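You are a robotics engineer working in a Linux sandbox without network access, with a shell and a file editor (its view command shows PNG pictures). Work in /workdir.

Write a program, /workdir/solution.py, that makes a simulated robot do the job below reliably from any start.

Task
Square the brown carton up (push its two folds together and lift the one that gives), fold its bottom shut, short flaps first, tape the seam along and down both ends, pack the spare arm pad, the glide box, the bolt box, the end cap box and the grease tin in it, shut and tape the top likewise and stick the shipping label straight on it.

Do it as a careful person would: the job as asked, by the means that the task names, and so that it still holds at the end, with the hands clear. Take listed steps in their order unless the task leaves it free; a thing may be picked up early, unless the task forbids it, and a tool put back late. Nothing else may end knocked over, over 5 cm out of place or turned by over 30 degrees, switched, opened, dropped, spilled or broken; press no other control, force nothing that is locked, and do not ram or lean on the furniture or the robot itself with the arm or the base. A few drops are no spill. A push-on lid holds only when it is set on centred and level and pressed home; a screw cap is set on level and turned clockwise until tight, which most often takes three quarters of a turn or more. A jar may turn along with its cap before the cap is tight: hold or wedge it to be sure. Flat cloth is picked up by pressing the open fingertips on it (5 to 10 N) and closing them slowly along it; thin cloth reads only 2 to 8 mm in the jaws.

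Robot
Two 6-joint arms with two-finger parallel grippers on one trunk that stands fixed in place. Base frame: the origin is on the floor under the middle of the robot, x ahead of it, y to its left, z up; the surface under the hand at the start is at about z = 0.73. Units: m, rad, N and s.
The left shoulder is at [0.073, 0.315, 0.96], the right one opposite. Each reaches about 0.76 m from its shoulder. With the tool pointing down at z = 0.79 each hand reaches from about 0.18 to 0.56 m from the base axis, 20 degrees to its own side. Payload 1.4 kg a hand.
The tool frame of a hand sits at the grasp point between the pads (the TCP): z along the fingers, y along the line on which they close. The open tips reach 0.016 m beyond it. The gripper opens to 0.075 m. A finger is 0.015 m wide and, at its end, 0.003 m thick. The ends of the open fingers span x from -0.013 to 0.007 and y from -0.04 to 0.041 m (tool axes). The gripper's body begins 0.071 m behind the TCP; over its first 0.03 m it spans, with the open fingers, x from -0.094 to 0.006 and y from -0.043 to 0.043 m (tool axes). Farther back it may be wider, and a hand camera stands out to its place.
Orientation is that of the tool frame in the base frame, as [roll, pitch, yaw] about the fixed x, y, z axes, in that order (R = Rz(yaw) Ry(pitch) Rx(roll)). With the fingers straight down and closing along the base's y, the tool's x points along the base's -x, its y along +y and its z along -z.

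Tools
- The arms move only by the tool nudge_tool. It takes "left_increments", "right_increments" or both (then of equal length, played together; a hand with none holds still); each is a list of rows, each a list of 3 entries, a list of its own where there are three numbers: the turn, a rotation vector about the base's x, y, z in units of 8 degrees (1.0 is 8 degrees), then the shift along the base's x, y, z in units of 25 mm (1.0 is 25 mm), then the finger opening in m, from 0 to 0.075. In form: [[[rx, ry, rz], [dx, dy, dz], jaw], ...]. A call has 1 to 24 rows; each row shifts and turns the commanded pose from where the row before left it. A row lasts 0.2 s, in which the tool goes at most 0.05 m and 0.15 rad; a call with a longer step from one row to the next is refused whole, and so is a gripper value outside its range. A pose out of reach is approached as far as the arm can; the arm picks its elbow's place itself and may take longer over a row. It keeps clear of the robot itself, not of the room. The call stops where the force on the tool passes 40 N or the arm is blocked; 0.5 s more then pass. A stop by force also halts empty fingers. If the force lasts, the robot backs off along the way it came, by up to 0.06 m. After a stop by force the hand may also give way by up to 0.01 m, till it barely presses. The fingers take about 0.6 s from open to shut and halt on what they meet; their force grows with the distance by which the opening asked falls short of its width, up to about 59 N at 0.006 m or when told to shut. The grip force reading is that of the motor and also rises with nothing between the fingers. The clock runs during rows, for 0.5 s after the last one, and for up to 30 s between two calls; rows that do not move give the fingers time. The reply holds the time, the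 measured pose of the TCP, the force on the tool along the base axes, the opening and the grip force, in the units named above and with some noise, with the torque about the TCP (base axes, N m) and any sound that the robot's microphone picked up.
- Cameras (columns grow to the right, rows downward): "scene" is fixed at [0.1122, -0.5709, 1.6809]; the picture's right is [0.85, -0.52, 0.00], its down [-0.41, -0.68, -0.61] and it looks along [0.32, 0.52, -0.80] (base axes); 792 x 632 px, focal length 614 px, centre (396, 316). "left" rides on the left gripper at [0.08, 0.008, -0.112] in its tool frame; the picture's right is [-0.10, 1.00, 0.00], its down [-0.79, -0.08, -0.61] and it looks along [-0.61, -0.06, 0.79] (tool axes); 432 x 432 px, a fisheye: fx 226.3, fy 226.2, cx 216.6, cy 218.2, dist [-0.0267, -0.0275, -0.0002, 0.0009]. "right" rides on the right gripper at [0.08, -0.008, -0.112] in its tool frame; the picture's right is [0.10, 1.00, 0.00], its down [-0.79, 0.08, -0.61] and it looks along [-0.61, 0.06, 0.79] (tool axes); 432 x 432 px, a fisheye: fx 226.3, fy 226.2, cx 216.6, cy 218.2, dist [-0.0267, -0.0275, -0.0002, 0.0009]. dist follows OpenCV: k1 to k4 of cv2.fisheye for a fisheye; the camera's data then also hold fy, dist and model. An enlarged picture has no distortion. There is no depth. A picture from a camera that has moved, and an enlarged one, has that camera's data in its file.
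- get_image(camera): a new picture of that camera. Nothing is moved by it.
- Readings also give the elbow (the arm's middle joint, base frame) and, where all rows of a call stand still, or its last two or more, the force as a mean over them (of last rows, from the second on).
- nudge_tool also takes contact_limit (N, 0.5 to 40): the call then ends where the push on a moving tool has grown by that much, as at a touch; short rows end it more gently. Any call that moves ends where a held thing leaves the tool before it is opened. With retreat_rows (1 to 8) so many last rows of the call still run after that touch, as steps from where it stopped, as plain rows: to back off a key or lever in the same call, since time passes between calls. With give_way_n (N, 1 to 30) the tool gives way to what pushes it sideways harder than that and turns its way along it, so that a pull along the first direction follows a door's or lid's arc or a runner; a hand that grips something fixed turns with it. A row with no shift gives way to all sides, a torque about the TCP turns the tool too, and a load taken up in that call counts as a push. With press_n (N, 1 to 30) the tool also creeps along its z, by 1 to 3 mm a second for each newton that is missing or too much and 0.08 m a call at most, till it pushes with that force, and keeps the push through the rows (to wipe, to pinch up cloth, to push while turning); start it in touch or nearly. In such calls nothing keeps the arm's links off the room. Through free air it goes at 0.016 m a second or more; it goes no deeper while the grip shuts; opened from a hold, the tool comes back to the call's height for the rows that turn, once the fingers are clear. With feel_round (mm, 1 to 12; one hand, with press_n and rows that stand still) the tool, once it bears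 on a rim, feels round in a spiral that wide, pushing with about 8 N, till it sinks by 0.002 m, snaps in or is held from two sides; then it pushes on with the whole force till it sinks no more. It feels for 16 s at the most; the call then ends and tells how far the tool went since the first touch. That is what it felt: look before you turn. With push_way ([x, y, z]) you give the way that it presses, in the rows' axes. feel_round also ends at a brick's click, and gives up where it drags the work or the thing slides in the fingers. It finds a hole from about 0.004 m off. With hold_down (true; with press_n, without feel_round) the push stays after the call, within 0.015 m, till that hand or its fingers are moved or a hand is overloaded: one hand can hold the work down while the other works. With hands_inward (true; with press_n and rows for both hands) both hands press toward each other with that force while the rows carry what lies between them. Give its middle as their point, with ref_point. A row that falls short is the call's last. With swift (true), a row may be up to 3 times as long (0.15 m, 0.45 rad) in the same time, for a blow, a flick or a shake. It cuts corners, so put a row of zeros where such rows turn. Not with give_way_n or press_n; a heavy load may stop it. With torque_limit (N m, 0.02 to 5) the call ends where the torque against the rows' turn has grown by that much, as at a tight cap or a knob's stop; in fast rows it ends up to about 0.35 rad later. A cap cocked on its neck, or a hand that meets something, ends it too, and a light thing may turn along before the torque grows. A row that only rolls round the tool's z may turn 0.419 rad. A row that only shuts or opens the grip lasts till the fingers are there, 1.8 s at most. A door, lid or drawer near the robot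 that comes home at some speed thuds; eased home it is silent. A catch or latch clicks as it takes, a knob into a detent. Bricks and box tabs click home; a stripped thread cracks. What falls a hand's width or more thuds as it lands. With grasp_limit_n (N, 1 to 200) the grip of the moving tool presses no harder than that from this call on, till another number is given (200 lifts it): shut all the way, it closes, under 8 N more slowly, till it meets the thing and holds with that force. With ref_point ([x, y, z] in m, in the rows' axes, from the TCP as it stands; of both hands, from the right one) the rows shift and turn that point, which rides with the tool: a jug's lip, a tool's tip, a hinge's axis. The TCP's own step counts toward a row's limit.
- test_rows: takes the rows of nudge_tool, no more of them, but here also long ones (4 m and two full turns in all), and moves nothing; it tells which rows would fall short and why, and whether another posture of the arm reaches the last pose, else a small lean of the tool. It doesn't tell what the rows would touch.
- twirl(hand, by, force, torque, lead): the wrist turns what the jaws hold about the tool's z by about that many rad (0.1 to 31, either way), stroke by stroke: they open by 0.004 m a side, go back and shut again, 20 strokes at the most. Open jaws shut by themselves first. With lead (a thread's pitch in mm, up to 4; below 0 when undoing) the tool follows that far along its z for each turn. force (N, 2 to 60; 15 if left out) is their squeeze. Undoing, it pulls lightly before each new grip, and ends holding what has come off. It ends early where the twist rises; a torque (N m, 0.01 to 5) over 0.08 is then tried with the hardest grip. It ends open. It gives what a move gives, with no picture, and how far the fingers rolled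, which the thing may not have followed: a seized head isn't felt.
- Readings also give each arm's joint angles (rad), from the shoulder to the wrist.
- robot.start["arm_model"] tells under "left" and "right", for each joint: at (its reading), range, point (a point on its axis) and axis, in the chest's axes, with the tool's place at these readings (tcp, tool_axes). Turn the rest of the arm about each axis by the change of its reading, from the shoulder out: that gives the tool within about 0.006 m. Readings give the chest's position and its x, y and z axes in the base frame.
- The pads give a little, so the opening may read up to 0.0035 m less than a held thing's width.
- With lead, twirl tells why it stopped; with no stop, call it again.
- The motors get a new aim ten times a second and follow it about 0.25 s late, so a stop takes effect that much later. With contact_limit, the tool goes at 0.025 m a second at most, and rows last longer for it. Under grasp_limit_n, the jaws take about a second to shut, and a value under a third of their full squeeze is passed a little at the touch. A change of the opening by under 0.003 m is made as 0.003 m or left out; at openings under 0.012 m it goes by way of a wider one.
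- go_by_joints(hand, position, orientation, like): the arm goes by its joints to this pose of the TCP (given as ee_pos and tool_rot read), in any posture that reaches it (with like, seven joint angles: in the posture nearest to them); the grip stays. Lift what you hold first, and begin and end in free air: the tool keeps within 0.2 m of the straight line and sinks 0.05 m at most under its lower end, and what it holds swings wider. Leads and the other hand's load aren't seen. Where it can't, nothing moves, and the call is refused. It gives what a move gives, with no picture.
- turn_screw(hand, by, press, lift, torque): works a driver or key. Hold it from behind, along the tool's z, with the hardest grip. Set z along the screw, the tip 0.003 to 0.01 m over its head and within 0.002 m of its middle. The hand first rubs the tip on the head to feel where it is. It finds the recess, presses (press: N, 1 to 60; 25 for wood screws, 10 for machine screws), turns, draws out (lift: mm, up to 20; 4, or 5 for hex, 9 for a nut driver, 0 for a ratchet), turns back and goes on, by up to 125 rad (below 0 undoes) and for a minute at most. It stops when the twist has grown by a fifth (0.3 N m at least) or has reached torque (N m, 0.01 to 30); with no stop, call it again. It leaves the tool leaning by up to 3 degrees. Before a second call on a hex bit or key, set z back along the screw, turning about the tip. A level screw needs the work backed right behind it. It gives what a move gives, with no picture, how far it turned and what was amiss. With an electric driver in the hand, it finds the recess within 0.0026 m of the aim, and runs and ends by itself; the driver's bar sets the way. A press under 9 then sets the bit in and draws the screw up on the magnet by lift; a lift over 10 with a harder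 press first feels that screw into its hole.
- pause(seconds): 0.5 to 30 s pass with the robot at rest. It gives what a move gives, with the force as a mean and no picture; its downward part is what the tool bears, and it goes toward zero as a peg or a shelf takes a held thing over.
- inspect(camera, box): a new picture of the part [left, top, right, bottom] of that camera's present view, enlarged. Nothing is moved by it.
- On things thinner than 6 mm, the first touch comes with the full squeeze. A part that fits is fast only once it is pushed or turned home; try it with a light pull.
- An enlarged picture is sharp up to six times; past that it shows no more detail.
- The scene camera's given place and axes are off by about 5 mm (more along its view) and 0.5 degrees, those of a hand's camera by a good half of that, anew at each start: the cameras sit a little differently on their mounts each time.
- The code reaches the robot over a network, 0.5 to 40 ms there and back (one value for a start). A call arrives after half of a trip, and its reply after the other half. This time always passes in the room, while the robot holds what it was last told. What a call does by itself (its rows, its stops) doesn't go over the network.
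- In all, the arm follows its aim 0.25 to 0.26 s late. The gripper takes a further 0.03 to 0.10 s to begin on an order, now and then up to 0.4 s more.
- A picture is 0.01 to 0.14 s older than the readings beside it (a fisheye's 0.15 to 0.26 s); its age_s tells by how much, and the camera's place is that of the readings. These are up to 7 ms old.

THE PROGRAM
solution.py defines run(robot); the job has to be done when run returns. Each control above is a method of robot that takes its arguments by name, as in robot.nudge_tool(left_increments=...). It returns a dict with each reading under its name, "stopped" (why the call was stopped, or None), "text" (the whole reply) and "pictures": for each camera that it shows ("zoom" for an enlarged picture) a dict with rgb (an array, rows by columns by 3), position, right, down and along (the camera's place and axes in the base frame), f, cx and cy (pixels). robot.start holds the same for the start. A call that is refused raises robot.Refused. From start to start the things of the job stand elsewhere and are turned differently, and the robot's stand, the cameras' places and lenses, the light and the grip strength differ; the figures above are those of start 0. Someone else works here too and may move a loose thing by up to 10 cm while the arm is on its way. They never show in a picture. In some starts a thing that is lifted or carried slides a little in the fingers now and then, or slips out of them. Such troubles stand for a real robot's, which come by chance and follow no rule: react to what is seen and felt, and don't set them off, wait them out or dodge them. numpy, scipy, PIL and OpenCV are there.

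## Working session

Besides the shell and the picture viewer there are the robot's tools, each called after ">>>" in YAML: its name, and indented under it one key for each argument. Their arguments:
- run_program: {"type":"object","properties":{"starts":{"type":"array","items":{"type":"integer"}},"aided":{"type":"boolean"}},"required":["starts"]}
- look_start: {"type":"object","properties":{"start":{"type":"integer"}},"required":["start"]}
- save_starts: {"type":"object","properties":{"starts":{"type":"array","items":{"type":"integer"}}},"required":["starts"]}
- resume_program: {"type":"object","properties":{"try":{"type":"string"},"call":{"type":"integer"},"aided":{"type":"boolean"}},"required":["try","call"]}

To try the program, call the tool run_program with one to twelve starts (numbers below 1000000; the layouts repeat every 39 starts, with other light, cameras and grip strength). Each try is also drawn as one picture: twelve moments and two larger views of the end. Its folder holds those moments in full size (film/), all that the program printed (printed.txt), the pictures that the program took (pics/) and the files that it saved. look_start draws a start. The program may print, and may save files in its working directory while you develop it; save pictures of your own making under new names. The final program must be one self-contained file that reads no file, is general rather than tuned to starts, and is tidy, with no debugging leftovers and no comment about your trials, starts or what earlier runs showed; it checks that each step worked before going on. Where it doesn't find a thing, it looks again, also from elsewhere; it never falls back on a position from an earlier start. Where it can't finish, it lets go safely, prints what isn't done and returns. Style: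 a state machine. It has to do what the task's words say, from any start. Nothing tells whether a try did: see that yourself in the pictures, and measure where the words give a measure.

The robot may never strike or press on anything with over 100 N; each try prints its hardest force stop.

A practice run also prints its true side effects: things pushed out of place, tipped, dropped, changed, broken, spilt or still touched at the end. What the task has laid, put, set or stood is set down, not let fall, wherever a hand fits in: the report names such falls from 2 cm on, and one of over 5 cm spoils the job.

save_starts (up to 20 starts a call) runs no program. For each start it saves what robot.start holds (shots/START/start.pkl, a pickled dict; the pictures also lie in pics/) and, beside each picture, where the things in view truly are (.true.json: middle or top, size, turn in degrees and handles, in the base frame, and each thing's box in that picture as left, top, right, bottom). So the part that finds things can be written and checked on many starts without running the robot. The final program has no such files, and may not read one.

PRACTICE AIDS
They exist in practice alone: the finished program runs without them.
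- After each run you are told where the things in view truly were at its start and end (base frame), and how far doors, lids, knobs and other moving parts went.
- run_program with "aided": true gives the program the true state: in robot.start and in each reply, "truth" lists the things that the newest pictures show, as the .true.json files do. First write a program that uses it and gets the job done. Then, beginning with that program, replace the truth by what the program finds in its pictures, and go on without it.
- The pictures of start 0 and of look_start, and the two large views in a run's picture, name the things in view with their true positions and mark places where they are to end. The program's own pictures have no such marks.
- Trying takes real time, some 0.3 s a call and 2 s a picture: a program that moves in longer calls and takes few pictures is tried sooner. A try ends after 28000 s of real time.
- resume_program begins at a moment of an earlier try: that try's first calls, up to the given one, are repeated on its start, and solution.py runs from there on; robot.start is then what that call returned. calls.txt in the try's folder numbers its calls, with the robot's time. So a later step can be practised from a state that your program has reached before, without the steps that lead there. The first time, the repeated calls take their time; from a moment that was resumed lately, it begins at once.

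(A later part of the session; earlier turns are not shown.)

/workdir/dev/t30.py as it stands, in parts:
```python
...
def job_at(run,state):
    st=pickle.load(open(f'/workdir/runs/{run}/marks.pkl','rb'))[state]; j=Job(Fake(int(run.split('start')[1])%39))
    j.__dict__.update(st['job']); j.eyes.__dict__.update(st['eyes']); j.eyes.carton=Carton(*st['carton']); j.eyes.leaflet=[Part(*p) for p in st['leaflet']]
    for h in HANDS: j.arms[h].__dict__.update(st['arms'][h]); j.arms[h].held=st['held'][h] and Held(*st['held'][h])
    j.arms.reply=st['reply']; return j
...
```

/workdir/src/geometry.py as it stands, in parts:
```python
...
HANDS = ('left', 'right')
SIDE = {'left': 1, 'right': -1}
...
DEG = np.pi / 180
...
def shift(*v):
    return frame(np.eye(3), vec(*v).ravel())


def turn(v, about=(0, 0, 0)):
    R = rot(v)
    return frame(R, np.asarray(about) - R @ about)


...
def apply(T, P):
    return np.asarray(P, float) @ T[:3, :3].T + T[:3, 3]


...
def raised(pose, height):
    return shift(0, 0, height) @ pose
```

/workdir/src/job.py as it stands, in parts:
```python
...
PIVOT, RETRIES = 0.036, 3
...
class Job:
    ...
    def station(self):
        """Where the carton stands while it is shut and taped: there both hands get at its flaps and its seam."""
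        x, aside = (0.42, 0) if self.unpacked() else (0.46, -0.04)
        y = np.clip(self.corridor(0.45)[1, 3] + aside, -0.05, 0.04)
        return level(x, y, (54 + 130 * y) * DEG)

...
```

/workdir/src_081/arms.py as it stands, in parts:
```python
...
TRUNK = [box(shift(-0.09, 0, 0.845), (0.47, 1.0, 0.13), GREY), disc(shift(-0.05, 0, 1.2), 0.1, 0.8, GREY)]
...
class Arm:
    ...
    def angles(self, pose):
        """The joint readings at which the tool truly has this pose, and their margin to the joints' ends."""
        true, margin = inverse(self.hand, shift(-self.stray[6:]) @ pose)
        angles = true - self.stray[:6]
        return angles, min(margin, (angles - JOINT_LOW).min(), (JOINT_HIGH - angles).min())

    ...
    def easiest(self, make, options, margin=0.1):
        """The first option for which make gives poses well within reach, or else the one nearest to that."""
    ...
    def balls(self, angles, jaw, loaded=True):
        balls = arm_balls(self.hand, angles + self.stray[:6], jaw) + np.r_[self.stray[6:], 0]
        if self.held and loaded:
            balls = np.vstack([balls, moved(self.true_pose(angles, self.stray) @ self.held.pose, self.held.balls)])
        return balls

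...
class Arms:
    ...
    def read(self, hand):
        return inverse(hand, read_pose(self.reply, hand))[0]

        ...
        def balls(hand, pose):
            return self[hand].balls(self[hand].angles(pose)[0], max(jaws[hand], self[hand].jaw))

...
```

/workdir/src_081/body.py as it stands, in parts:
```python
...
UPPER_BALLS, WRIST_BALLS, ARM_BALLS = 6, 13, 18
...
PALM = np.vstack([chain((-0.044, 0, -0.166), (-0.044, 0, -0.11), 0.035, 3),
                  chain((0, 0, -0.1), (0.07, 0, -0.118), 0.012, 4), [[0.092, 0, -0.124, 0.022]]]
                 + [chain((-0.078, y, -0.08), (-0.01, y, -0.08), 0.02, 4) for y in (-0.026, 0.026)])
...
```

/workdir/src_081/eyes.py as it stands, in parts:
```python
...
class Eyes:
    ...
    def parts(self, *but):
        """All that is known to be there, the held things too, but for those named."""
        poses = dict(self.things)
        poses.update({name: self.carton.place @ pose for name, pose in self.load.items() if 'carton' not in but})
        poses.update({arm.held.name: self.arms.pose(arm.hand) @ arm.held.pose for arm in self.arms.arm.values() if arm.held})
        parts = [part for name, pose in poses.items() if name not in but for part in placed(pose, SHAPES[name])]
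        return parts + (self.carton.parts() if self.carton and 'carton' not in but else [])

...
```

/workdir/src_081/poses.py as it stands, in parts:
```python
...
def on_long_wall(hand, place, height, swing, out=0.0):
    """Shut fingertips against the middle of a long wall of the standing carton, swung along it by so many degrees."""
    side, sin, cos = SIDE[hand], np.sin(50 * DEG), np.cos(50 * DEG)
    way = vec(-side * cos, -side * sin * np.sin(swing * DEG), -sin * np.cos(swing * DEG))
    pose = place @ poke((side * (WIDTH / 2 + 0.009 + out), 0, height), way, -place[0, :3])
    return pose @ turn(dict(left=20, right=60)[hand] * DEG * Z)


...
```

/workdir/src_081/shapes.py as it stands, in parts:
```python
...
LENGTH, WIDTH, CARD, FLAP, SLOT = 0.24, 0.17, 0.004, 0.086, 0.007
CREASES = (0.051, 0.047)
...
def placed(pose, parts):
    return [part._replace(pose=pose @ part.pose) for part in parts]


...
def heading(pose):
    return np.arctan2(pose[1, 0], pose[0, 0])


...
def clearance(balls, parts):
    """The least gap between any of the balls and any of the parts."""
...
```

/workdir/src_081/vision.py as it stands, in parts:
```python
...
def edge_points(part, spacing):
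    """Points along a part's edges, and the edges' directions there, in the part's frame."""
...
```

View /workdir/view/m.png

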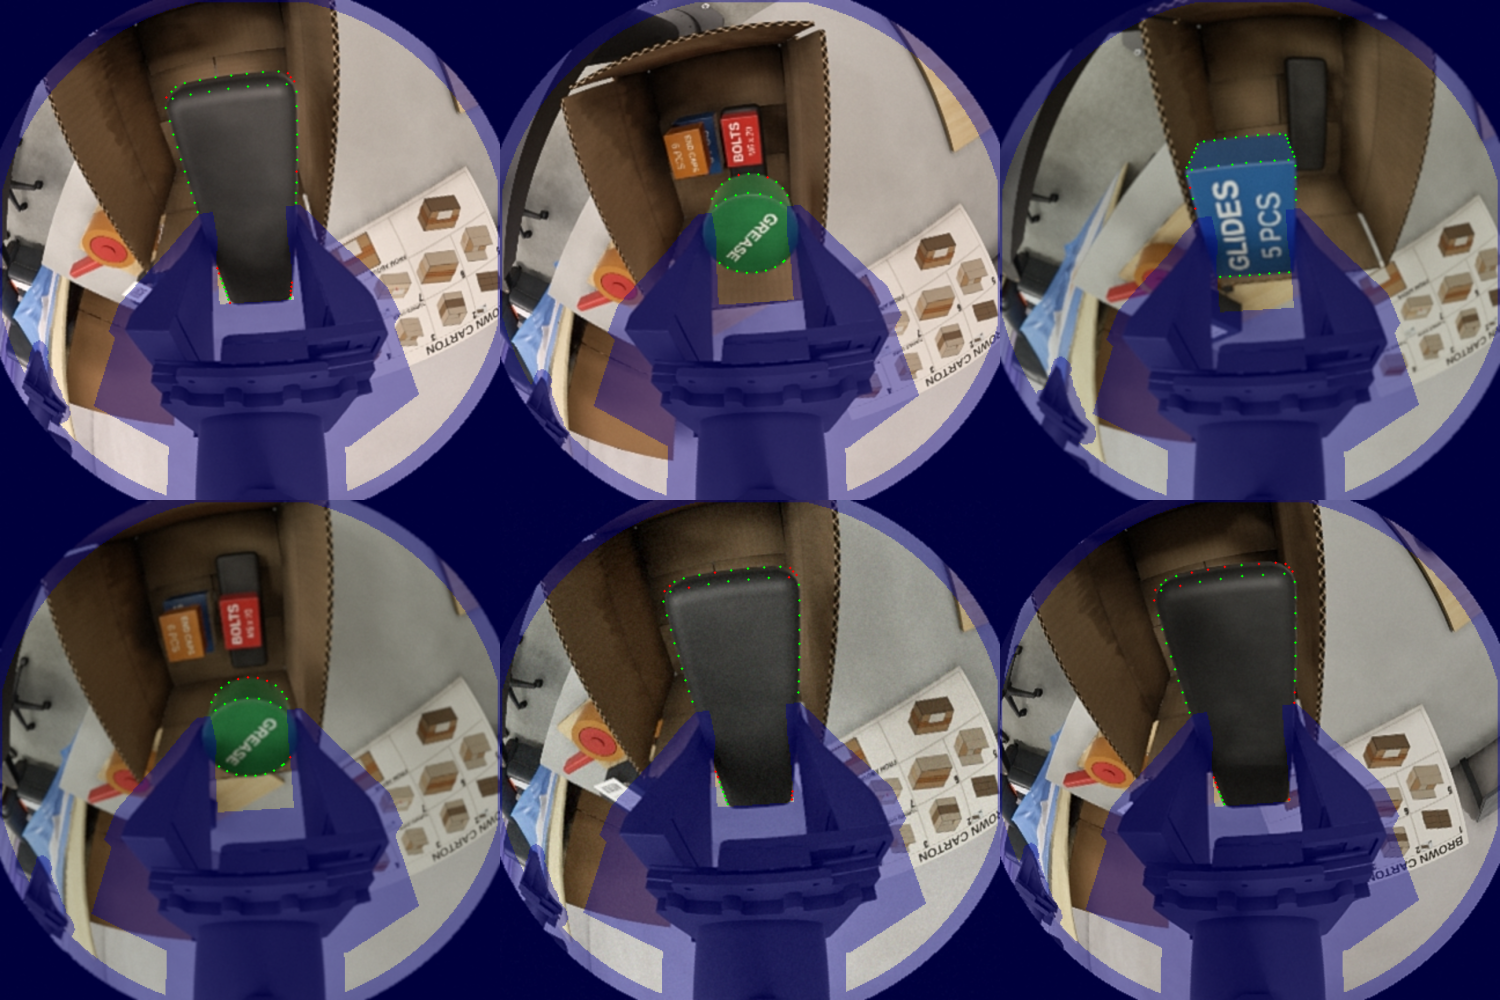

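```bash
cd /workdir; for s in 083_start9 083_start19 081_start0 081_start2 081_start13 081_start18; do echo "#### $s"; awk '/== return_board/{f=1} /== tape/{if(f)exit} f' runs/$s/log.txt | grep -E "bend|held|== fold_long|carton met" | sed -E 's/ tilt -?[01] open [0-9.]+ bot [0-9?\/]+//; s/T\[.*b-?[0-9]+//' | cut -c1-130 | tail -7; done
```

```text
#### 083_start9
539    bend 150 146  top 0/141/-2/151 F [-2 2 -2] [ 4 -2 -4]
541    bend 153 147  top 0/141/-2/154 F [-2 2 -1] [ 3 -3 -4]
543    held  top 0/141/-2/154 F [-2 2 0] [ 4 -2 -5]
548 carton met [0.53] at 0.456 0.012 58 open 92 flaps 1/92/-2/87 err [-0.4 2.4 0.8] 0.4 top 0/86/-1/94
548 == fold_long t=787
552 carton met [0.61] at 0.459 0.010 58 open 92 flaps 1/94/-2/87 err [2.4 0.8 0.7] 0.1 top 0/86/-1/94
578 carton met [0.72] at 0.456 0.013 58 open 92 flaps 54/90/53/88 err [1. 2.8 0.7] 0.0 top 53/88/54/94
#### 083_start19
539    bend 152 147  top 0/141/-2/153 F [-2 2 -2] [ 3 -1 -4]
541    bend 152 147  top 0/141/-2/153 F [-2 2 -2] [ 3 -2 -4]
543    held  top 0/141/-2/153 F [-2 2 -1] [ 4 -1 -5]
548 carton met [0.52] at 0.458 0.039 61 open 92 flaps 1/91/-1/88 err [2.3 2.2 0.8] 0.3 top 0/86/-2/94
548 == fold_long t=786
552 carton met [0.53] at 0.457 0.038 59 open 92 flaps 2/93/-2/88 err [1.3 1.4 0.6] -1.2 top 0/86/-2/94
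578 carton met [0.55] at 0.456 0.043 62 open 92 flaps 54/88/54/90 err [0.3 4.8 0.7] -0.1 top 53/88/54/94
#### 081_start0
660    bend 152 143  top 0/141/-1/151 F [-2 2 0] [ 5 -3 -2]
662    bend 152 143  top 0/141/-1/151 F [-2 2 0] [ 5 -4 -3]
664    held  top 0/141/-1/152 F [-2 2 0] [ 4 -4 -4]
669 carton met [0.64] at 0.453 -0.036 49 open 92 flaps 1/91/-2/87 err [1. 1.2 0.9] -0.0 top 0/86/-1/93
669 == fold_long t=927
673 carton met [0.54] at 0.453 -0.037 49 open 92 flaps 1/92/-3/87 err [ 0.8 -0. 0.7] -0.1 top 0/86/-1/93
699 carton met [0.60] at 0.451 -0.036 49 open 92 flaps 53/90/54/89 err [1.3 1.2 0.7] -0.4 top 53/88/53/93
#### 081_start2
877    bend 152 146  top 0/141/-2/154 F [-2 2 -1] [ 3 -3 -2]
879    bend 152 146  top 0/141/-2/154 F [-2 2 -1] [ 3 -3 -2]
881    held  top 0/141/-2/153 F [-2 3 -1] [ 3 -3 -3]
886 carton met [0.57] at 0.455 -0.044 47 open 91 flaps 1/92/1/87 err [3.2 2.6 0.8] 0.3 top 0/86/-2/94
886 == fold_long t=1180
890 carton met [0.56] at 0.453 -0.046 46 open 91 flaps -1/92/-2/87 err [0.5 0.9 0.8] -0.9 top 0/86/-2/94
916 carton met [0.56] at 0.451 -0.046 47 open 91 flaps 54/90/54/89 err [0.7 1.1 0.7] -0.5 top 53/88/54/94
#### 081_start13
635 carton met [0.33 0.36] at 0.456 -0.051 48 open 91 flaps -0/1/-6/1 err [ 2.1 -1.7 0.7] 0.1 top -1/0/-2/0
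648    bend 151 148  top -1/141/-2/149 F [-2 2 0] [ 2 -1 -2]
650    held  top -1/141/-2/150 F [-2 2 0] [ 2 -1 -2]
655 carton met [0.41 0.46] at 0.455 -0.046 48 open 92 flaps 0/91/0/89 err [0.9 2.8 0.9] 0.1 top -1/86/-1/92
655 == fold_long t=889
659 carton met [0.49] at 0.455 -0.048 47 open 92 flaps -1/94/-2/90 err [1.2 1.3 0.7] -0.8 top -1/86/-1/92
685 carton met [0.53] at 0.454 -0.047 49 open 92 flaps 54/88/53/88 err [1.6 2. 0.7] -0.5 top 53/88/53/92
#### 081_start18
520    bend 153 145  top -0/141/-2/155 F [-2 2 0] [ 5 -3 0]
522    bend 153 146  top -0/141/-2/155 F [-2 2 0] [ 4 -3 -4]
524    held  top -0/141/-2/154 F [-2 2 1] [ 4 -3 -5]
529 carton met [0.65] at 0.452 -0.041 51 open 92 flaps 2/92/-2/86 err [-0.7 1.2 0.8] 0.5 top -0/86/-2/94
529 == fold_long t=761
533 carton met [0.55] at 0.453 -0.041 51 open 92 flaps -0/93/-3/87 err [-0.5 1.6 0.7] -0.1 top -0/86/-2/94
559 carton met [0.57] at 0.453 -0.039 51 open 91 flaps 54/91/55/89 err [0.2 1.9 0.6] 0.1 top 53/88/54/94
```

```bash
cd /workdir; awk '/== turn_over/{f=1} f' runs/083_start7/log.txt | head -40 | cut -c1-210
```

```text
317 == turn_over t=437
321 carton met [0.51] at 0.426 -0.042 53 open 88 flaps 92/90/91/90 err [-0.7 2.6 0.6] -0.7 tilt 0 open 87.7 bot 90/90/90/91 top 2/0/0/0
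329    up l dp [-4 -6 -6] F [-6.3 -5.5 1.6] jaw 0.0
329    up r dp [0 3 1] F [5.1 5.3 0.5] jaw 0.0
330    up T[0.433 -0.069 0.925] a[-0.48 0.45 -0.75] b40 tilt 41 open 87.7 bot 90/90/90/91 top 1/0/0/0 F [-6 -6 2] [5 5 1]
332    down l dp [-1 -5 9] F [-5.5 -6.9 0.4] jaw 0.0
332    down r dp [ 3 4 15] F [ 7.2 9. -3.1] jaw 0.0
337 carton met [0.41 0.38 0.40 0.39] at 0.421 -0.051 46 open 88 flaps -1/0/1/-0 err [ -0.5 1.4 -83.4] -0.3 tilt -0 open 87.7 bot 90/90/90/91 top 1/0/1/1
337 == fetch_board t=460
339 find met [0.73 0.63] order board at 0.412 0.273 0.730 -4 err -1.6 3.4 0.1 mm 0.2 deg
339 find met [0.86] spare arm pad at 0.508 0.265 0.742 -94 err -1.2 0.7 -0.6 mm -0.3 deg
339 find met [0.06 0.17] glide box at 0.357 0.467 0.743 -172 err 55.7 150.7 1.0 mm -77.9 deg
339 find met [0.73] bolt box at 0.395 0.320 0.742 87 err -1.1 4.0 0.0 mm 0.4 deg
339 find met [0.00 0.00] end cap box at 0.295 0.225 0.742 -3 err -0.9 3.4 0.0 mm 0.7 deg
339 find met [0.00 0.00] grease tin at 0.400 0.224 0.742 -4 err -1.0 4.3 -0.0 mm -89.9 deg
343 carton met [0.45] at 0.423 -0.052 46 open 88 flaps -1/-1/-3/1 err [ 1.2 0.5 -83.4] -0.1 tilt 0 open 87.7 bot 90/90/90/91 top 1/0/1/1
349   haul lag [-0. -0. -1. 1.] pull [0. 0. 0. 0.]
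350   haul lag [ 1. -1. 0. -1.] pull [-0. -0. -0.1 0. ]
351   haul lag [-0. -1. -0. -1.] pull [ 0. -0.1 -0.1 -0. ]
357 carton met [0.47] at 0.376 -0.001 48 open 88 flaps -0/-2/-1/0 err [ 1.5 -0.7 -83.3] -0.6 tilt -0 open 87.7 bot 90/90/90/91 top 0/0/2/1
358 == pack t=486
361 find met [0.38 0.71] spare arm pad at 0.478 0.256 0.736 -93 err -1.0 -0.9 -6.3 mm 0.2 deg
364 find met [0.56] spare arm pad at 0.480 0.253 0.736 -93 err 1.2 -3.7 -6.2 mm 0.2 deg
365    down75 l dp [-2 2 1] F [ 0.2 -0.3 -0.5] jaw 75.0
368    down75 l dp [ 0 -2 -1] F [-0.1 0.3 0.3] jaw 75.0
371    grip l dp [ 1 1 -1] F [-0.2 -0.1 0.7] jaw 49.8
374 held met [0.46] moved [ 1.5 -0.6 -2. ] turned [ 0.1 -0.3 0. ] spare arm pad at 0.413 0.011 0.951 -42 err 4.7 -0.1 0.6 mm 0.1 deg
374 carton met [0.48] at 0.374 -0.001 49 open 88 flaps 0/-2/-1/0 err [ 0.1 -0.7 -83.4] 0.2 tilt -0 open 87.7 bot 90/90/90/91 top 0/0/2/1
379    ! nudge_tool {'stopped': 'stopped in row 4 (left hand): the force on the tool passed its limit at 48 N (the readings are from after the stop); the commanded pose is now the measured o
380    TROUBLE pack stopped in row 4 (left hand): the force on the tool passed its limit at 48 N (the readings are from after the stop); the commanded pose is now the measured one T[0.374 -0.002 0.866] a[0.00 0
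380 == recover t=515
389 find met [0.88 0.86] end cap box at 0.296 0.221 0.742 -2 err 0.2 -0.7 -0.1 mm 1.5 deg
391 find met [0.55 0.19] glide box at 0.302 0.316 0.742 88 err 0.2 -0.3 0.0 mm 1.6 deg
393 find met [0.80 0.85] grease tin at 0.400 0.219 0.740 -4 err -0.9 -0.3 -1.6 mm -89.9 deg
396 carton met [0.77] at 0.372 0.000 49 open 88 flaps -0/6/-1/0 err [ -2.1 2. -83. ] -0.2 tilt 0 open 87.7 bot 90/90/90/91 top 1/0/1/1
396 == pack t=527
398 held met [0.57] moved [-1.1 0.2 -3.1] turned [0.1 7. 0.2] spare arm pad at 0.407 0.012 0.954 -42 err 5.5 1.2 -2.0 mm 0.7 deg
398 carton met [0.48] at 0.366 0.008 49 open 88 flaps 1/6/-1/0 err [ -7.8 9.1 -83.4] 0.5 tilt -0 open 87.7 bot 90/90/90/91 top 1/0/1/1
405    ! nudge_tool {'stopped': 'stopped in row 3 (left hand): the arm was blocked (hand on something outside); the commanded pose is now the measured one', 'stopped in row 3 (left hand)': '
406    TROUBLE pack stopped in row 3 (left hand): the arm was blocked (hand on something outside); the commanded pose is now the measured one T[0.476 -0.086 0.866] a[0.00 -0.00 -1.00] b50 tilt -0 open 87.7 bot 
```

```bash
cd /workdir; dev/pc 083_start7 500 3 319 330 335 336 337; cp view/m.png view/m1.png; dev/pc 083_start9 500 3 $(grep -E "^[0-9]+ +up T" runs/083_start9/log.txt | cut -d' ' -f1); grep -hE " up [lrT]| down [lr]" runs/08[13]_start*/log.txt | cut -c1-120
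```

```text
441    up l dp [-3 -8 5] F [-4.7 -6.6 -0. ] jaw 0.0
441    up r dp [-6 7 0] F [4.5 4.6 0.7] jaw 0.0
442    up T[0.406 0.003 0.865] a[0.15 -0.04 0.99] b-128 tilt -8 open 88.4 bot 90/91/90/93 top 0/0/1/0 F [-5 -7 0] [4 5 1
444    down l dp [ 3 -12 15] F [-4.9 -6.4 -1. ] jaw 0.0
444    down r dp [-4 8 4] F [4.3 4.4 0.2] jaw 0.0
326    up l dp [ -7 -12 9] F [-5.1 -5. 0.9] jaw 0.0
326    up r dp [-4 3 -4] F [4.4 4.6 1.1] jaw 0.0
327    up T[0.413 -0.023 0.866] a[0.04 -0.01 1.00] b-129 tilt -2 open 87.9 bot 90/91/90/93 top 2/0/0/0 F [-5 -5 1] [4 5 
329    down l dp [ -4 -13 16] F [-4.4 -5.3 0.7] jaw 0.0
329    down r dp [-1 2 4] F [ 5.7 7.3 -0.3] jaw 0.0
375    up l dp [ -5 -10 11] F [-5.7 -5.7 -0.3] jaw 0.0
375    up r dp [-2 3 -2] F [4.9 4.3 1.1] jaw 0.0
376    up T[0.417 -0.057 0.869] a[-0.23 0.26 0.94] b-133 tilt 20 open 88.2 bot 90/90/90/90 top 0/0/1/0 F [-6 -6 0] [5 4 
378    down l dp [ -4 -11 16] F [-5.5 -5.5 -0.1] jaw 0.0
378    down r dp [-1 3 3] F [ 6.9 7.1 -0.7] jaw 0.0
329    up l dp [-1 -7 4] F [-5.9 -6.5 -0.4] jaw 0.0
329    up r dp [-1 4 2] F [4.5 4.9 0.5] jaw 0.0
330    up T[0.413 -0.048 0.877] a[-0.05 0.11 0.99] b-134 tilt 6 open 87.8 bot 90/91/90/94 top 1/-0/1/0 F [-6 -7 0] [5 5 
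332    down l dp [-1 -8 3] F [-6. -6. 0.5] jaw 0.0
332    down r dp [0 4 3] F [5.2 5.2 0.2] jaw 0.0
654    up l dp [ -8 -12 3] F [-5.2 -4.4 1.5] jaw 0.0
654    up r dp [-1 4 4] F [ 6. 5.9 -0.2] jaw 0.0
655    up T[0.420 -0.061 0.871] a[-0.21 0.30 0.93] b-132 tilt 21 open 88.4 bot 90/91/90/92 top 1/-0/-1/-0 F [-5 -4 2] [6
657    down l dp [ -2 -13 8] F [-5. -5.1 0.8] jaw 0.0
657    down r dp [-4 4 5] F [ 6.3 5.9 -0.3] jaw 0.0
351    up l dp [-4 -8 4] F [-5. -6.8 0.2] jaw 0.0
351    up r dp [-2 4 -5] F [4. 4.8 1.3] jaw 0.0
352    up T[0.409 0.034 0.870] a[0.05 0.07 1.00] b-123 tilt -0 open 88.0 bot 90/91/90/92 top 1/0/1/0 F [-5 -7 0] [4 5 1]
354    down l dp [-2 -7 12] F [-4. -7.3 0.1] jaw 0.0
354    down r dp [ 0 6 11] F [ 5.8 7.4 -0.9] jaw 0.0
329    up l dp [ -4 -10 8] F [-4. -6.1 0.8] jaw 0.0
329    up r dp [-3 2 0] F [ 4.5 8.4 -0.1] jaw 0.0
330    up T[0.403 0.039 0.874] a[0.22 -0.10 0.97] b-120 tilt -14 open 87.8 bot 90/90/90/92 top 1/0/0/0 F [-4 -6 1] [5 8 
332    down l dp [ -2 -11 8] F [-3.9 -5.7 1.3] jaw 0.0
332    down r dp [-3 2 6] F [ 4.5 9. -0.9] jaw 0.0
328    up l dp [-4 -8 8] F [-4.1 -7.3 -0.5] jaw 0.0
328    up r dp [ 0 4 -1] F [4.5 7.3 0.4] jaw 0.0
329    up T[0.413 0.036 0.871] a[0.03 0.02 1.00] b-119 tilt -1 open 87.7 bot 90/92/90/90 top 1/0/1/-0 F [-4 -7 0] [5 7 0
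331    down l dp [-4 -9 11] F [-3.8 -6.6 0.2] jaw 0.0
331    down r dp [-3 3 5] F [ 5.8 9.4 -1.2] jaw 0.0
329    up l dp [-4 -6 -6] F [-6.3 -5.5 1.6] jaw 0.0
329    up r dp [0 3 1] F [5.1 5.3 0.5] jaw 0.0
330    up T[0.433 -0.069 0.925] a[-0.48 0.45 -0.75] b40 tilt 41 open 87.7 bot 90/90/90/91 top 1/0/0/0 F [-6 -6 2] [5 5 1
332    down l dp [-1 -5 9] F [-5.5 -6.9 0.4] jaw 0.0
332    down r dp [ 3 4 15] F [ 7.2 9. -3.1] jaw 0.0
326    up l dp [ 1 -13 10] F [-4. -6.3 -0.8] jaw 0.0
326    up r dp [-4 6 -1] F [4.1 6.1 0.4] jaw 0.0
327    up T[0.413 0.037 0.871] a[0.11 -0.08 0.99] b-126 tilt -8 open 88.1 bot 90/91/90/93 top 1/0/0/0 F [-4 -6 -1] [4 6 
329    down l dp [ 3 -12 10] F [-3.8 -6.3 0. ] jaw 0.0
329    down r dp [-3 7 6] F [ 4.5 6.8 -0.3] jaw 0.0
```

View /workdir/view/m1.png

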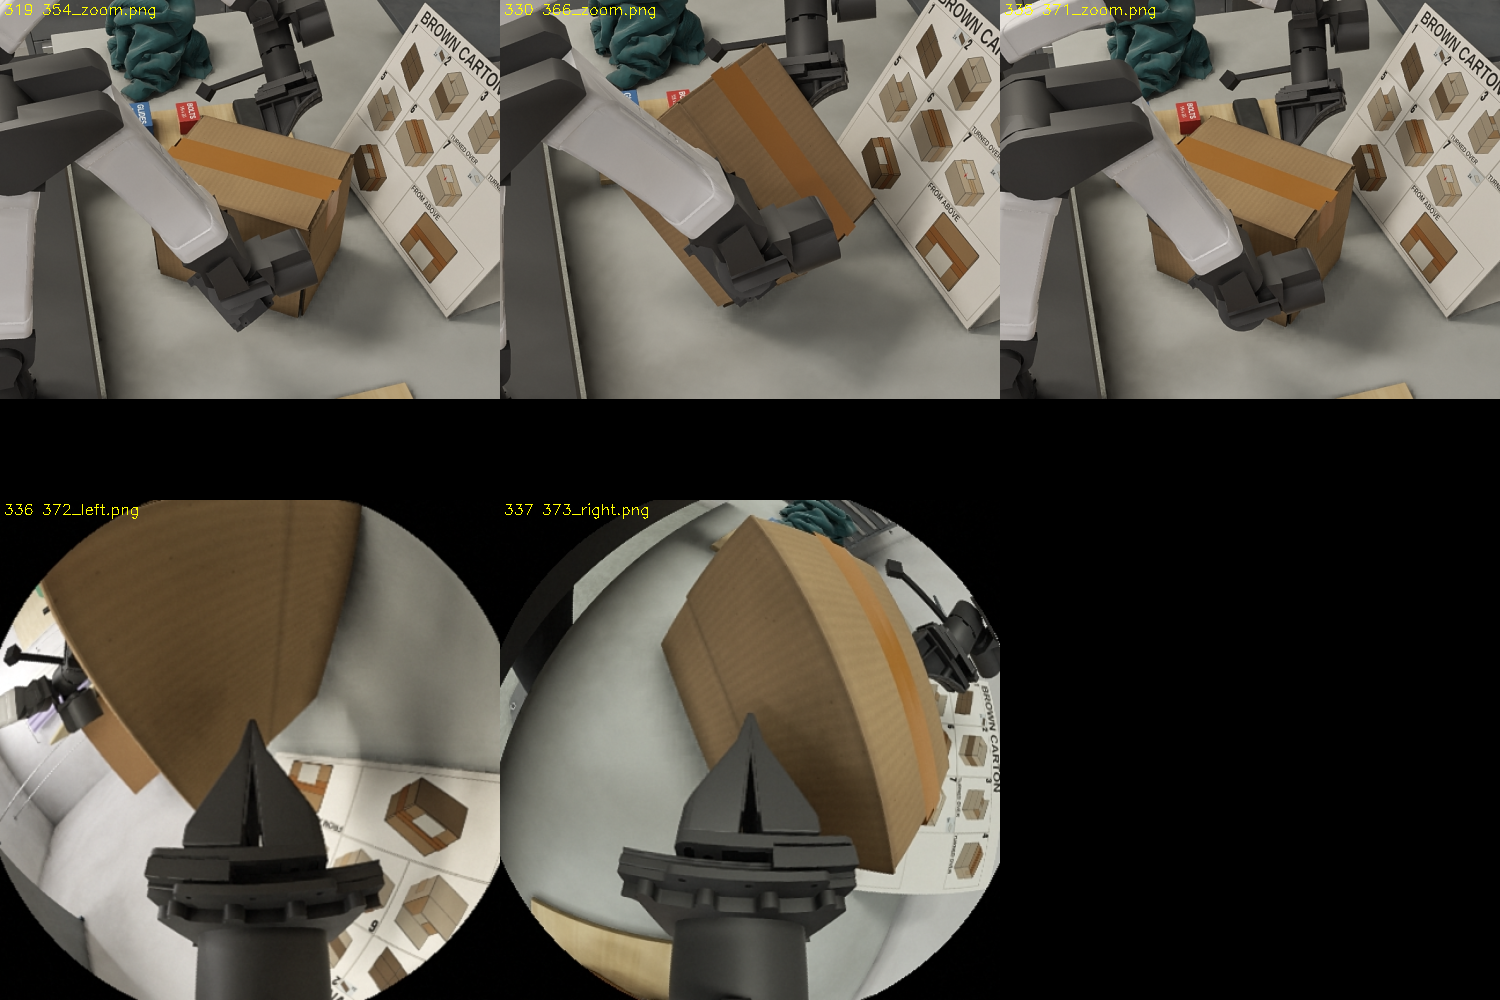

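```bash
cd /workdir; cat src/body.py | sed -n 1,57p; cat dev/t14.py | head -40; cat dev/t30.py | head -30; sed -n 1,200p dev/spy.py
```

```text
# ---------------------------------------------------------------- the robot's own shape

# Cuts through a finger: height along the tool's z, its far edge along x, its thickness.
FINGER = np.array([[0.016, -0.008, 0.003], [0.0, -0.014, 0.008], [-0.02, -0.034, 0.014], [-0.04, -0.056, 0.022],
                   [-0.055, -0.09, 0.028], [-0.07, -0.094, 0.028]])
FINGER_EDGE, OPEN_TIPS = 0.006, np.array([[0.005, -0.0403, TIP], [0.005, 0.0403, TIP]])
UPPER_BALLS, WRIST_BALLS, ARM_BALLS = 6, 13, 18


def chain(a, b, radius, count):
    """Balls (x, y, z, radius) in a row."""
    return np.column_stack([np.linspace(a, b, count), np.full(count, radius)])


def cover(part):
    """Balls that cover a longish part."""
    reach = (part.half[0] - 0.6 * part.half[1]) * X
    return moved(part.pose, chain(-reach, reach, 1.1 * part.half[1], 2 + int(part.half[0] / part.half[1])))


def moved(pose, balls):
    return np.column_stack([apply(pose, balls[:, :3]), balls[:, 3]])


PALM = np.vstack([chain((-0.044, 0, -0.166), (-0.044, 0, -0.11), 0.035, 3),
                  chain((0, 0, -0.1), (0.07, 0, -0.118), 0.012, 4), [[0.092, 0, -0.124, 0.022]]]
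                 + [chain((-0.078, y, -0.08), (-0.01, y, -0.08), 0.02, 4) for y in (-0.026, 0.026)])
FINGER_BALLS = np.vstack([chain((-0.002, 0, 0.008), (-0.01, 0, -0.05), 0.01, 5),
                          chain((-0.014, 0, -0.014), (-0.06, 0, -0.055), 0.012, 4)])


def ball_gap(some, others):
    return (np.linalg.norm(some[:, None, :3] - others[:, :3], axis=2) - some[:, 3:] - others[:, 3]).min()


def arm_balls(hand, q, jaw):
    """Balls that cover an arm from its shoulder to its fingertips."""
    T, p, axes = forward(hand, q)
    fingers = [FINGER_BALLS + [0, side * (jaw / 2 + 0.002), 0, 0] for side in (-1, 1)]
    return np.vstack([chain(p[1], p[2], 0.05, 6), chain(p[2], p[3], 0.045, 7), chain(p[3], p[4], 0.04, 3),
                      chain(p[4] + 0.04 * axes[4], p[4] + 0.068 * axes[4], 0.033, 2), moved(T, np.vstack([PALM] + fingers))])


def hand_hulls(jaw, margin):
    """Convex pieces of a hand in the tool's frame, grown by a margin."""
    def cut(z, xs, ys):
        return [(x, y, z) for x in xs for y in ys]

    hulls = [cut(-0.056, (-0.09, 0.008), (-0.052, 0, 0.052)) + cut(-0.1, (-0.09, 0.008), (-0.052, 0, 0.052)),
             cut(-0.09, (-0.07, -0.015), (-0.033, 0.033)) + cut(-0.17, (-0.07, -0.015), (-0.033, 0.033))]
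    for side in (-1, 1):
        cuts = [cut(z + margin, (far - margin, FINGER_EDGE + margin),
                    side * (jaw / 2 + vec(-margin, thick + margin))) for z, far, thick in FINGER]
        hulls += [a + b for a, b in zip(cuts, cuts[1:])]
    return [np.array(hull) for hull in hulls]
exec(open('/workdir/dev/lab.py').read())
def note(tag,met=None,**k): METS.append(np.round(met,2))
def state_at(f):
  R=os.path.dirname(f)+'/'; n=int(R.split('start')[1][:-1]); d=pickle.load(open(f,'rb')); st=d['state']
  j=Job(Fake(n%39 if n%39<20 else 0)); E=j.eyes; E.__dict__.update(st['eyes']); E.carton=Carton(*st['carton'])
  for h in HANDS: j.arms[h].__dict__.update(st['arms'][h]); j.arms[h].held=st['held'][h] and Held(*st['held'][h])
  js=[(g,json.load(open(g))) for g in sorted(glob.glob(R+'pics/*.json')) if 'true' not in g]; V=[]
  for cam,call,meta,reply in d['views']:
    g=min(js,key=lambda g:np.abs(np.subtract(g[1]['position'],meta['position'])).sum()+abs(g[1]['f']-meta['f'])+abs(g[1]['cx']-meta['cx'])+abs(g[1]['age_s']-meta['age_s']))[0]
    rgb=cv2.imread(g[:-5]+'.png')[:,:,::-1]; j.arms.reply=dict(reply); V.append(E.view_of(cam,dict(meta,rgb=rgb))); V[-1].rgb=rgb
  return j,V,st
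if __name__=='__main__':
 for f in sorted(glob.glob('/workdir/runs/0[67][1689]*/n*_carton.pkl'))[int(sys.argv[1])::2]:
  st=pickle.load(open(f,'rb'))['state']; c=Carton(*st['carton'])
  if c.stance!=ON_FLAPS or c.flaps[1]<1 or len(pickle.load(open(f,'rb'))['views'])<3 or st['held']['right']: continue
  j,V,st=state_at(f); METS=[]; t=time.time(); long=c.flaps[0]>0.15 or c.flaps[2]>0.15
  if long: j.eyes.carton=c._replace(flaps=vec(50,90,50,90)*DEG)
  a=j.eyes.find_flaps(V,[0,2] if long else [1,3],(10,30,50) if long else (10,50,90))
  print(f[14:-11],'LS'[1-long],(j.eyes.carton.flaps/DEG).round(),'true',[round(st['box'][2].get((w,-1),-99)) for w in WALLS],*METS,'%.1fs'%(time.time()-t),flush=True)
exec(open('/workdir/dev/lab.py').read())
np.set_printoptions(precision=3,suppress=True,linewidth=200)
def job_at(run,state):
    st=pickle.load(open(f'/workdir/runs/{run}/marks.pkl','rb'))[state]; j=Job(Fake(int(run.split('start')[1])%39))
    j.__dict__.update(st['job']); j.eyes.__dict__.update(st['eyes']); j.eyes.carton=Carton(*st['carton']); j.eyes.leaflet=[Part(*p) for p in st['leaflet']]
    for h in HANDS: j.arms[h].__dict__.update(st['arms'][h]); j.arms[h].held=st['held'][h] and Held(*st['held'][h])
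    j.arms.reply=st['reply']; return j
if __name__=='__main__':
  for run in ('081_start7','081_start0','081_start1','081_start2','081_start13','081_start18'):
    j=job_at(run,'stand_up'); c=j.eyes.carton; print(run,c.place[:2,3],heading(c.place)/DEG,c.opening/DEG)
    for h in HANDS:
        a=j.arms[h]
        for T in (raised(pinch(h,c.middle(),c.opening,26,-0.018),0.04),pinch(h,c.middle(),c.opening,26,-0.008),pinch(h,c.middle(),c.opening,26)):
            q,m=a.angles(T); B=a.balls(q,0.04); g=[clearance(B[i:i+1],TRUNK) for i in range(UPPER_BALLS,len(B))]; i=int(np.argmin(g))+UPPER_BALLS
            print('  ',h,'m %.2f'%m,q,'gap %.0f'%(min(g)*1000),i,B[i],'self %.0f'%(1000*ball_gap(B[:UPPER_BALLS],B[ARM_BALLS:])))

# ---------------------------------------------------------------- dev only
import pickle, time, base64
np.set_printoptions(precision=1, suppress=True, linewidth=200)
class Spy:
    def __init__(s, robot):
        s.robot, s.start, s.Refused, s.n, s.truth, s.shots = robot, robot.start, robot.Refused, 0, {}, []
        s.log = open('log.txt', 'w'); s.box = None; s.gauge = np.eye(4); s.marks = {}; s.clock = 0
        s.take(robot.start)
    def take(s, r):
        s.now = r.get('truth') or []
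        for t in s.now: s.truth[t['name']] = t
        if s.now: s.box = truth_carton(s.now, s.box)
    def __getattr__(s, name):
        def call(**kw):
            s.n += 1; r = getattr(s.robot, name)(**kw); s.clock = r.get('clock', s.clock)
            if name in ('get_image', 'inspect'): s.take(r)
            odd = {k: v for k, v in r.items() if not (k.startswith(('left_', 'right_', 'chest')) or 'stops so far' in k or 'joints allow' in k or 'times; it' in k or k in ('text', 'clock', 'pictures', 'truth', 'taken', 'arm_model')) and v is not None}
            if odd and not QUIET(odd): log('   !', name, str(odd)[:170])
            return r
        return call
QUIET = lambda odd: False
def log(*a): print(SPY.n, *a, file=SPY.log, flush=True)
def fmt(v):
    if isinstance(v, float): return '%.2f' % v
    if isinstance(v, (list, tuple)): return '[' + ' '.join(map(fmt, v)) + ']'
    if isinstance(v, dict): return '{' + ' '.join(k[:1] + ':' + fmt(x) for k, x in v.items()) + '}'
    return ' '.join(str(v).split())
def true_text():
    if not SPY.box: return ''
    K, th, fl = SPY.box; K = SPY.gauge @ K
    ends = ['/'.join('%.0f' % fl[w, e] if (w, e) in fl else '?' for w in WALLS) for e in (-1, 1)]
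    return 'T[%.3f %.3f %.3f] a[%.2f %.2f %.2f] b%.0f tilt %.0f open %.1f bot %s top %s' % (*K[:3, 3], *K[:3, 0], np.arctan2(-K[0, 1], K[1, 1]) / DEG, np.arcsin(K[2, 1]) / DEG, th / DEG, *ends)
def state_of():
    j = SPY.job; plain = lambda o: {k: v for k, v in o.__dict__.items() if k not in ('robot', 'arms', 'eyes', 'arm', 'scene', 'reply', 'held', 'carton', 'leaflet')}
    return dict(job=plain(j), eyes=plain(j.eyes), arms={h: plain(j.arms[h]) for h in HANDS}, held={h: j.arms[h].held and tuple(j.arms[h].held) for h in HANDS},
                leaflet=[tuple(p) for p in j.eyes.leaflet], carton=j.eyes.carton and tuple(j.eyes.carton), n=SPY.n, gauge=SPY.gauge, box=SPY.box, truth=SPY.truth, reply={k: v for k, v in j.arms.reply.items() if k not in ('pictures', 'text', 'truth')})
def restore(j, st):
    j.__dict__.update(st['job']); j.eyes.__dict__.update(st['eyes']); j.eyes.carton = st['carton'] and Carton(*st['carton']); j.eyes.leaflet = [Part(*p) for p in st.get('leaflet', [])]
    for h in HANDS: j.arms[h].__dict__.update(st['arms'][h]); j.arms[h].held = st['held'][h] and Held(*st['held'][h])
def note(tag, views=None, carton=None, thing=None, **kw):
    text = ' '.join(k + ' ' + fmt(v) for k, v in kw.items())
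    if tag == 'survey' and SPY.box:
        E = SPY.job.eyes; SPY.gauge = E.carton.middle() @ inv(SPY.box[0]); SPY.gauge = slid(np.eye(4), (*SPY.gauge[:2, 3], heading(SPY.gauge)))
        text += ' gauge ' + off(E.carton.middle(), SPY.box[0]); P = _true_poses(SPY.truth.values())
        text += ''.join(' | %s %.0f %.0f %.0f' % (n[:5], *((E.things[n] - SPY.gauge @ P[n])[:2, 3] * 1000), 0 if 'tin' in n else ((heading(E.things[n]) - heading(SPY.gauge @ P[n])) / DEG + 90) % 180 - 90) for n in P)
    if carton:
        M = carton.middle(); text += ' at %.3f %.3f %.0f open %.0f flaps %s' % (*carton.place[:2, 3], heading(carton.place) / DEG, carton.opening / DEG, '/'.join('%.0f' % a for a in carton.flaps / DEG))
        if SPY.box:
            K = SPY.gauge @ SPY.box[0]; text += ' err %s %.1f ' % (fmt((M - K)[:3, 3] * 1000), ((np.arctan2(M[1, 1], M[0, 1]) - np.arctan2(K[1, 1], K[0, 1])) / DEG + 90) % 180 - 90) + true_text()[true_text().index('tilt'):]
    if thing:
        name, pose = thing; P = _true_poses(SPY.truth.values()); text += ' ' + name + ' at %.3f %.3f %.3f %.0f' % (*pose[:3, 3], heading(pose) / DEG) + (' err ' + fmt(off(pose, SPY.gauge @ P[name])) if name in P else '')
    log(tag, text)
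    if views:
        pickle.dump(dict(state=state_of(), found=carton and tuple(carton), thing=thing, views=[(v.camera, v.call, v.meta, v.reply) for v in views]), open('n%04d_%s.pkl' % (SPY.n, tag.replace(' ', '_')), 'wb'))
def say(tag, *hands):
    A = SPY.job.arms
    for h in hands or HANDS:
        T, C = A.pose(h), A[h].goal
        log('  ', tag, h[0], 'dp', fmt(((T - C)[:3, 3] * 1000).round().astype(int)), 'F', fmt(A.force(h)), 'jaw %.1f' % (1000 * A.opening(h)))
def peek(tag, radius=0.27):
    E = SPY.job.eyes
    if not SPY.box: log('  ', tag); return 0
    E.overlook(SPY.box[0][:3, 3], radius); log('  ', tag, true_text(), 'F', *[fmt(SPY.job.arms.force(h).round().astype(int)) for h in HANDS]); return SPY.box[1] / DEG
def mark(state):
    SPY.marks[state] = pickle.loads(pickle.dumps(dict(state_of(), state=state))); pickle.dump(SPY.marks, open('marks.pkl', 'wb')); log('== %s t=%.0f' % (state, SPY.clock), *(['rss', __import__('resource').getrusage(0).ru_maxrss // 1024] if state in ('turn_gun', None) else []))
    return None if state == STOP else state
_view_of = Eyes.view_of
def view_of(self, camera, picture):
    v = _view_of(self, camera, picture); v.call = SPY.n; v.meta = {k: x for k, x in picture.items() if k != 'rgb'}
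    v.reply = {k: x for k, x in self.arms.reply.items() if k.startswith(('left_', 'right_'))}; return v
Eyes.view_of = view_of
def spy(job, state):
    global SPY
    SPY = Spy(job.arms.robot); SPY.job = job; job.arms.robot = job.eyes.robot = SPY
    if STATE:
        restore(job, STATE); SPY.n, SPY.gauge, SPY.box, state = STATE['n'], STATE['gauge'], STATE['box'], STATE['state']; SPY.truth = dict(STATE['truth'], **SPY.truth)
    return job, state
_eyes_init = Eyes.__init__
def eyes_init(self, robot, arms):
    if STATE: robot.start['pictures'] = {c: dict(m, rgb=np.zeros(m['shape'], np.uint8)) for c, m in METAS.items()}
    _eyes_init(self, robot, arms)
Eyes.__init__ = eyes_init
def guarded(f):
    def g(*a, **k):
        try: return f(*a, **k)
        except Trouble: raise
        except Exception as e: log('DEVFAIL', f.__name__, repr(e)[:150]); return a[0] if f.__name__ == 'mark' else 0
    return g
note, say, peek, mark = map(guarded, (note, say, peek, mark))
ROLLERS = False
@guarded
def true_roller(centre):
    if not (ROLLERS and SPY.box): return
    A = SPY.job.arms; SPY.get_image(camera='scene'); t = SPY.truth['red tape gun']; G = A.pose('right') @ A['right'].held.pose
    c, h = vec(*t['centre']), vec(*t['handles'][0]); a, b = unit(G[:3, :3] @ vec(-0.094, -0.016, 0)), unit(SPY.gauge[:3, :3] @ (h - c))
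    R = rot(np.cross(a, b)) @ G[:3, :3]; p = apply(SPY.gauge, c) + R @ ROLLER; K = SPY.gauge @ SPY.box[0]
    C = level(*K[:2, 3], heading(centre) + ((np.arctan2(K[1, 1], K[0, 1]) - np.arctan2(centre[1, 1], centre[0, 1]) + np.pi / 2) % np.pi - np.pi / 2), K[2, 3])
    log('     true roll', fmt((apply(inv(C), p) * 1000).round().astype(int)), 'gun err', fmt((centre[:3, :3].T @ (p - A.tip('right')) * 1000).round().astype(int)), 'swivel', fmt((centre[:3, :3].T @ np.cross(a, b) / DEG).round().astype(int)), 'carton moved', fmt((centre[:3, :3].T @ (C - centre)[:3, 3] * 1000).round().astype(int)), '%.1f' % ((heading(C) - heading(centre)) / DEG))
```

```bash
cd /workdir; cat > dev/t31.py <<'E'
__name__='x'
exec(open('/workdir/dev/t30.py').read())
for run in ('083_start7','081_start18','081_start13','083_start9','083_start6'):
    j=job_at(run,'turn_over'); c=j.eyes.carton; goal=j.station(); place=c.place; A=j.arms
    grip, high = CREASES[0] + FLAP - PIVOT, 0.178
    ends=((place,grip),(goal,high))
    sw={h: A[h].easiest(lambda s: [on_long_wall(h, *end, s) for end in ends], sorted(range(-40, 75, 5), key=lambda s: abs(s - first))) for h, first in (('left', 45), ('right', 20))}
    print(run, goal[:2,3], heading(goal)/DEG, sw)
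    P={h:on_long_wall(h,goal,high,sw[h]-SIDE[h]*15) for h in HANDS}
    B={h:A[h].balls(A[h].angles(P[h])[0],0) for h in HANDS}
    up=raised(goal,high-grip); piv=apply(goal,high*Z)
    for a in (0,20,30,40,50,60,90,120,150,180):
        T=turn(a*DEG*goal[:3,0],piv); parts=placed(T,c._replace(place=up).parts() if 0 else placed(shift((high-grip)*Z),c._replace(place=goal).parts()))
        out=[]
        for h in HANDS:
            g=[clearance(B[h][i:i+1],parts) for i in range(ARM_BALLS+len(PALM))]; i=int(np.argmin(g)); out.append('%s %.0f #%d'%(h[0],1000*g[i],i))
        pts=np.vstack([np.pad(apply(p.pose,edge_points(p,0.03)[0]),((0,0),(0,1))) for p in parts])
        print('  ',a,(T[:3,:3]@-Z).round(2),*out,'leaf %.0f'%(1000*clearance(pts,j.eyes.leaflet)),'things %.0f'%(1000*clearance(pts,j.eyes.parts('carton'))),'trunk %.0f'%(1000*clearance(pts,TRUNK)))
E
python3 dev/t31.py
```

```text
083_start7 [ 0.42 -0.05] 47.5 {'left': 45, 'right': 20}
   0 [ 0.  0. -1.] l 32 #29 r 28 #33 leaf 133 things 111 trunk 124
   20 [-0.25  0.23 -0.94] l 32 #29 r 28 #33 leaf 135 things 121 trunk 112
   30 [-0.37  0.34 -0.87] l 32 #29 r 28 #33 leaf 142 things 133 trunk 109
   40 [-0.47  0.43 -0.77] l 32 #29 r 28 #33 leaf 148 things 141 trunk 109
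   50 [-0.56  0.52 -0.64] l 32 #29 r 28 #33 leaf 142 things 138 trunk 110
   60 [-0.64  0.59 -0.5 ] l 32 #29 r 28 #33 leaf 137 things 130 trunk 118
   90 [-0.74  0.68 -0.  ] l 32 #29 r 28 #33 leaf 138 things 107 trunk 140
   120 [-0.64  0.59  0.5 ] l 32 #29 r 28 #33 leaf 165 things 118 trunk 115
   150 [-0.37  0.34  0.87] l 32 #29 r 28 #33 leaf 155 things 114 trunk 114
   180 [-0.  0.  1.] l 32 #29 r 28 #33 leaf 140 things 114 trunk 128
081_start18 [ 0.42 -0.05] 47.5 {'left': 45, 'right': 20}
   0 [ 0.  0. -1.] l 33 #29 r 28 #33 leaf 143 things 121 trunk 123
   20 [-0.25  0.23 -0.94] l 33 #29 r 28 #33 leaf 145 things 134 trunk 111
   30 [-0.37  0.34 -0.87] l 33 #29 r 28 #33 leaf 153 things 143 trunk 108
   40 [-0.47  0.43 -0.77] l 33 #29 r 28 #33 leaf 158 things 150 trunk 108
   50 [-0.56  0.52 -0.64] l 33 #29 r 28 #33 leaf 152 things 147 trunk 109
   60 [-0.64  0.59 -0.5 ] l 33 #29 r 28 #33 leaf 147 things 139 trunk 118
   90 [-0.74  0.68 -0.  ] l 33 #29 r 28 #33 leaf 148 things 117 trunk 140
   120 [-0.64  0.59  0.5 ] l 33 #29 r 28 #33 leaf 176 things 128 trunk 115
   150 [-0.37  0.34  0.87] l 33 #29 r 28 #33 leaf 166 things 124 trunk 115
   180 [-0.  0.  1.] l 33 #29 r 28 #33 leaf 152 things 123 trunk 129
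081_start13 [ 0.42 -0.05] 47.5 {'left': 45, 'right': 20}
   0 [ 0.  0. -1.] l 33 #29 r 28 #33 leaf 187 things 116 trunk 125
   20 [-0.25  0.23 -0.94] l 33 #29 r 28 #33 leaf 196 things 127 trunk 113
   30 [-0.37  0.34 -0.87] l 33 #29 r 28 #33 leaf 205 things 140 trunk 111
   40 [-0.47  0.43 -0.77] l 33 #29 r 28 #33 leaf 200 things 149 trunk 110
   50 [-0.56  0.52 -0.64] l 33 #29 r 28 #33 leaf 193 things 147 trunk 111
   60 [-0.64  0.59 -0.5 ] l 33 #29 r 28 #33 leaf 190 things 140 trunk 118
   90 [-0.74  0.68 -0.  ] l 33 #29 r 28 #33 leaf 198 things 115 trunk 140
   120 [-0.64  0.59  0.5 ] l 33 #29 r 28 #33 leaf 232 things 125 trunk 114
   150 [-0.37  0.34  0.87] l 33 #29 r 28 #33 leaf 205 things 124 trunk 112
   180 [-0.  0.  1.] l 33 #29 r 28 #33 leaf 192 things 120 trunk 127
083_start9 [0.42 0.04] 59.2 {'left': 45, 'right': 20}
   0 [ 0.  0. -1.] l 31 #29 r 29 #33 leaf 216 things 115 trunk 124
   20 [-0.29  0.18 -0.94] l 31 #29 r 29 #33 leaf 231 things 115 trunk 110
   30 [-0.43  0.26 -0.87] l 31 #29 r 29 #33 leaf 236 things 120 trunk 107
   40 [-0.55  0.33 -0.77] l 31 #29 r 29 #33 leaf 229 things 128 trunk 106
   50 [-0.66  0.39 -0.64] l 31 #29 r 29 #33 leaf 222 things 129 trunk 108
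   60 [-0.74  0.44 -0.5 ] l 31 #29 r 29 #33 leaf 220 things 127 trunk 116
   90 [-0.86  0.51 -0.  ] l 31 #29 r 29 #33 leaf 234 things 118 trunk 143
   120 [-0.74  0.44  0.5 ] l 31 #29 r 29 #33 leaf 268 things 135 trunk 112
   150 [-0.43  0.26  0.87] l 31 #29 r 29 #33 leaf 234 things 138 trunk 109
   180 [-0.  0.  1.] l 31 #29 r 29 #33 leaf 221 things 121 trunk 126
083_start6 [0.42 0.04] 59.2 {'left': 45, 'right': 20}
   0 [ 0.  0. -1.] l 31 #29 r 29 #33 leaf 201 things 75 trunk 122
   20 [-0.29  0.18 -0.94] l 31 #29 r 29 #33 leaf 214 things 71 trunk 108
   30 [-0.43  0.26 -0.87] l 31 #29 r 29 #33 leaf 220 things 72 trunk 106
   40 [-0.55  0.33 -0.77] l 31 #29 r 30 #33 leaf 214 things 78 trunk 105
   50 [-0.66  0.39 -0.64] l 31 #29 r 30 #33 leaf 207 things 86 trunk 107
   60 [-0.74  0.44 -0.5 ] l 31 #29 r 29 #33 leaf 205 things 87 trunk 116
   90 [-0.86  0.51 -0.  ] l 31 #29 r 29 #33 leaf 217 things 72 trunk 143
   120 [-0.74  0.44  0.5 ] l 31 #29 r 29 #33 leaf 253 things 84 trunk 113
   150 [-0.43  0.26  0.87] l 31 #29 r 29 #33 leaf 222 things 110 trunk 111
   180 [-0.  0.  1.] l 31 #29 r 29 #33 leaf 210 things 85 trunk 128
```

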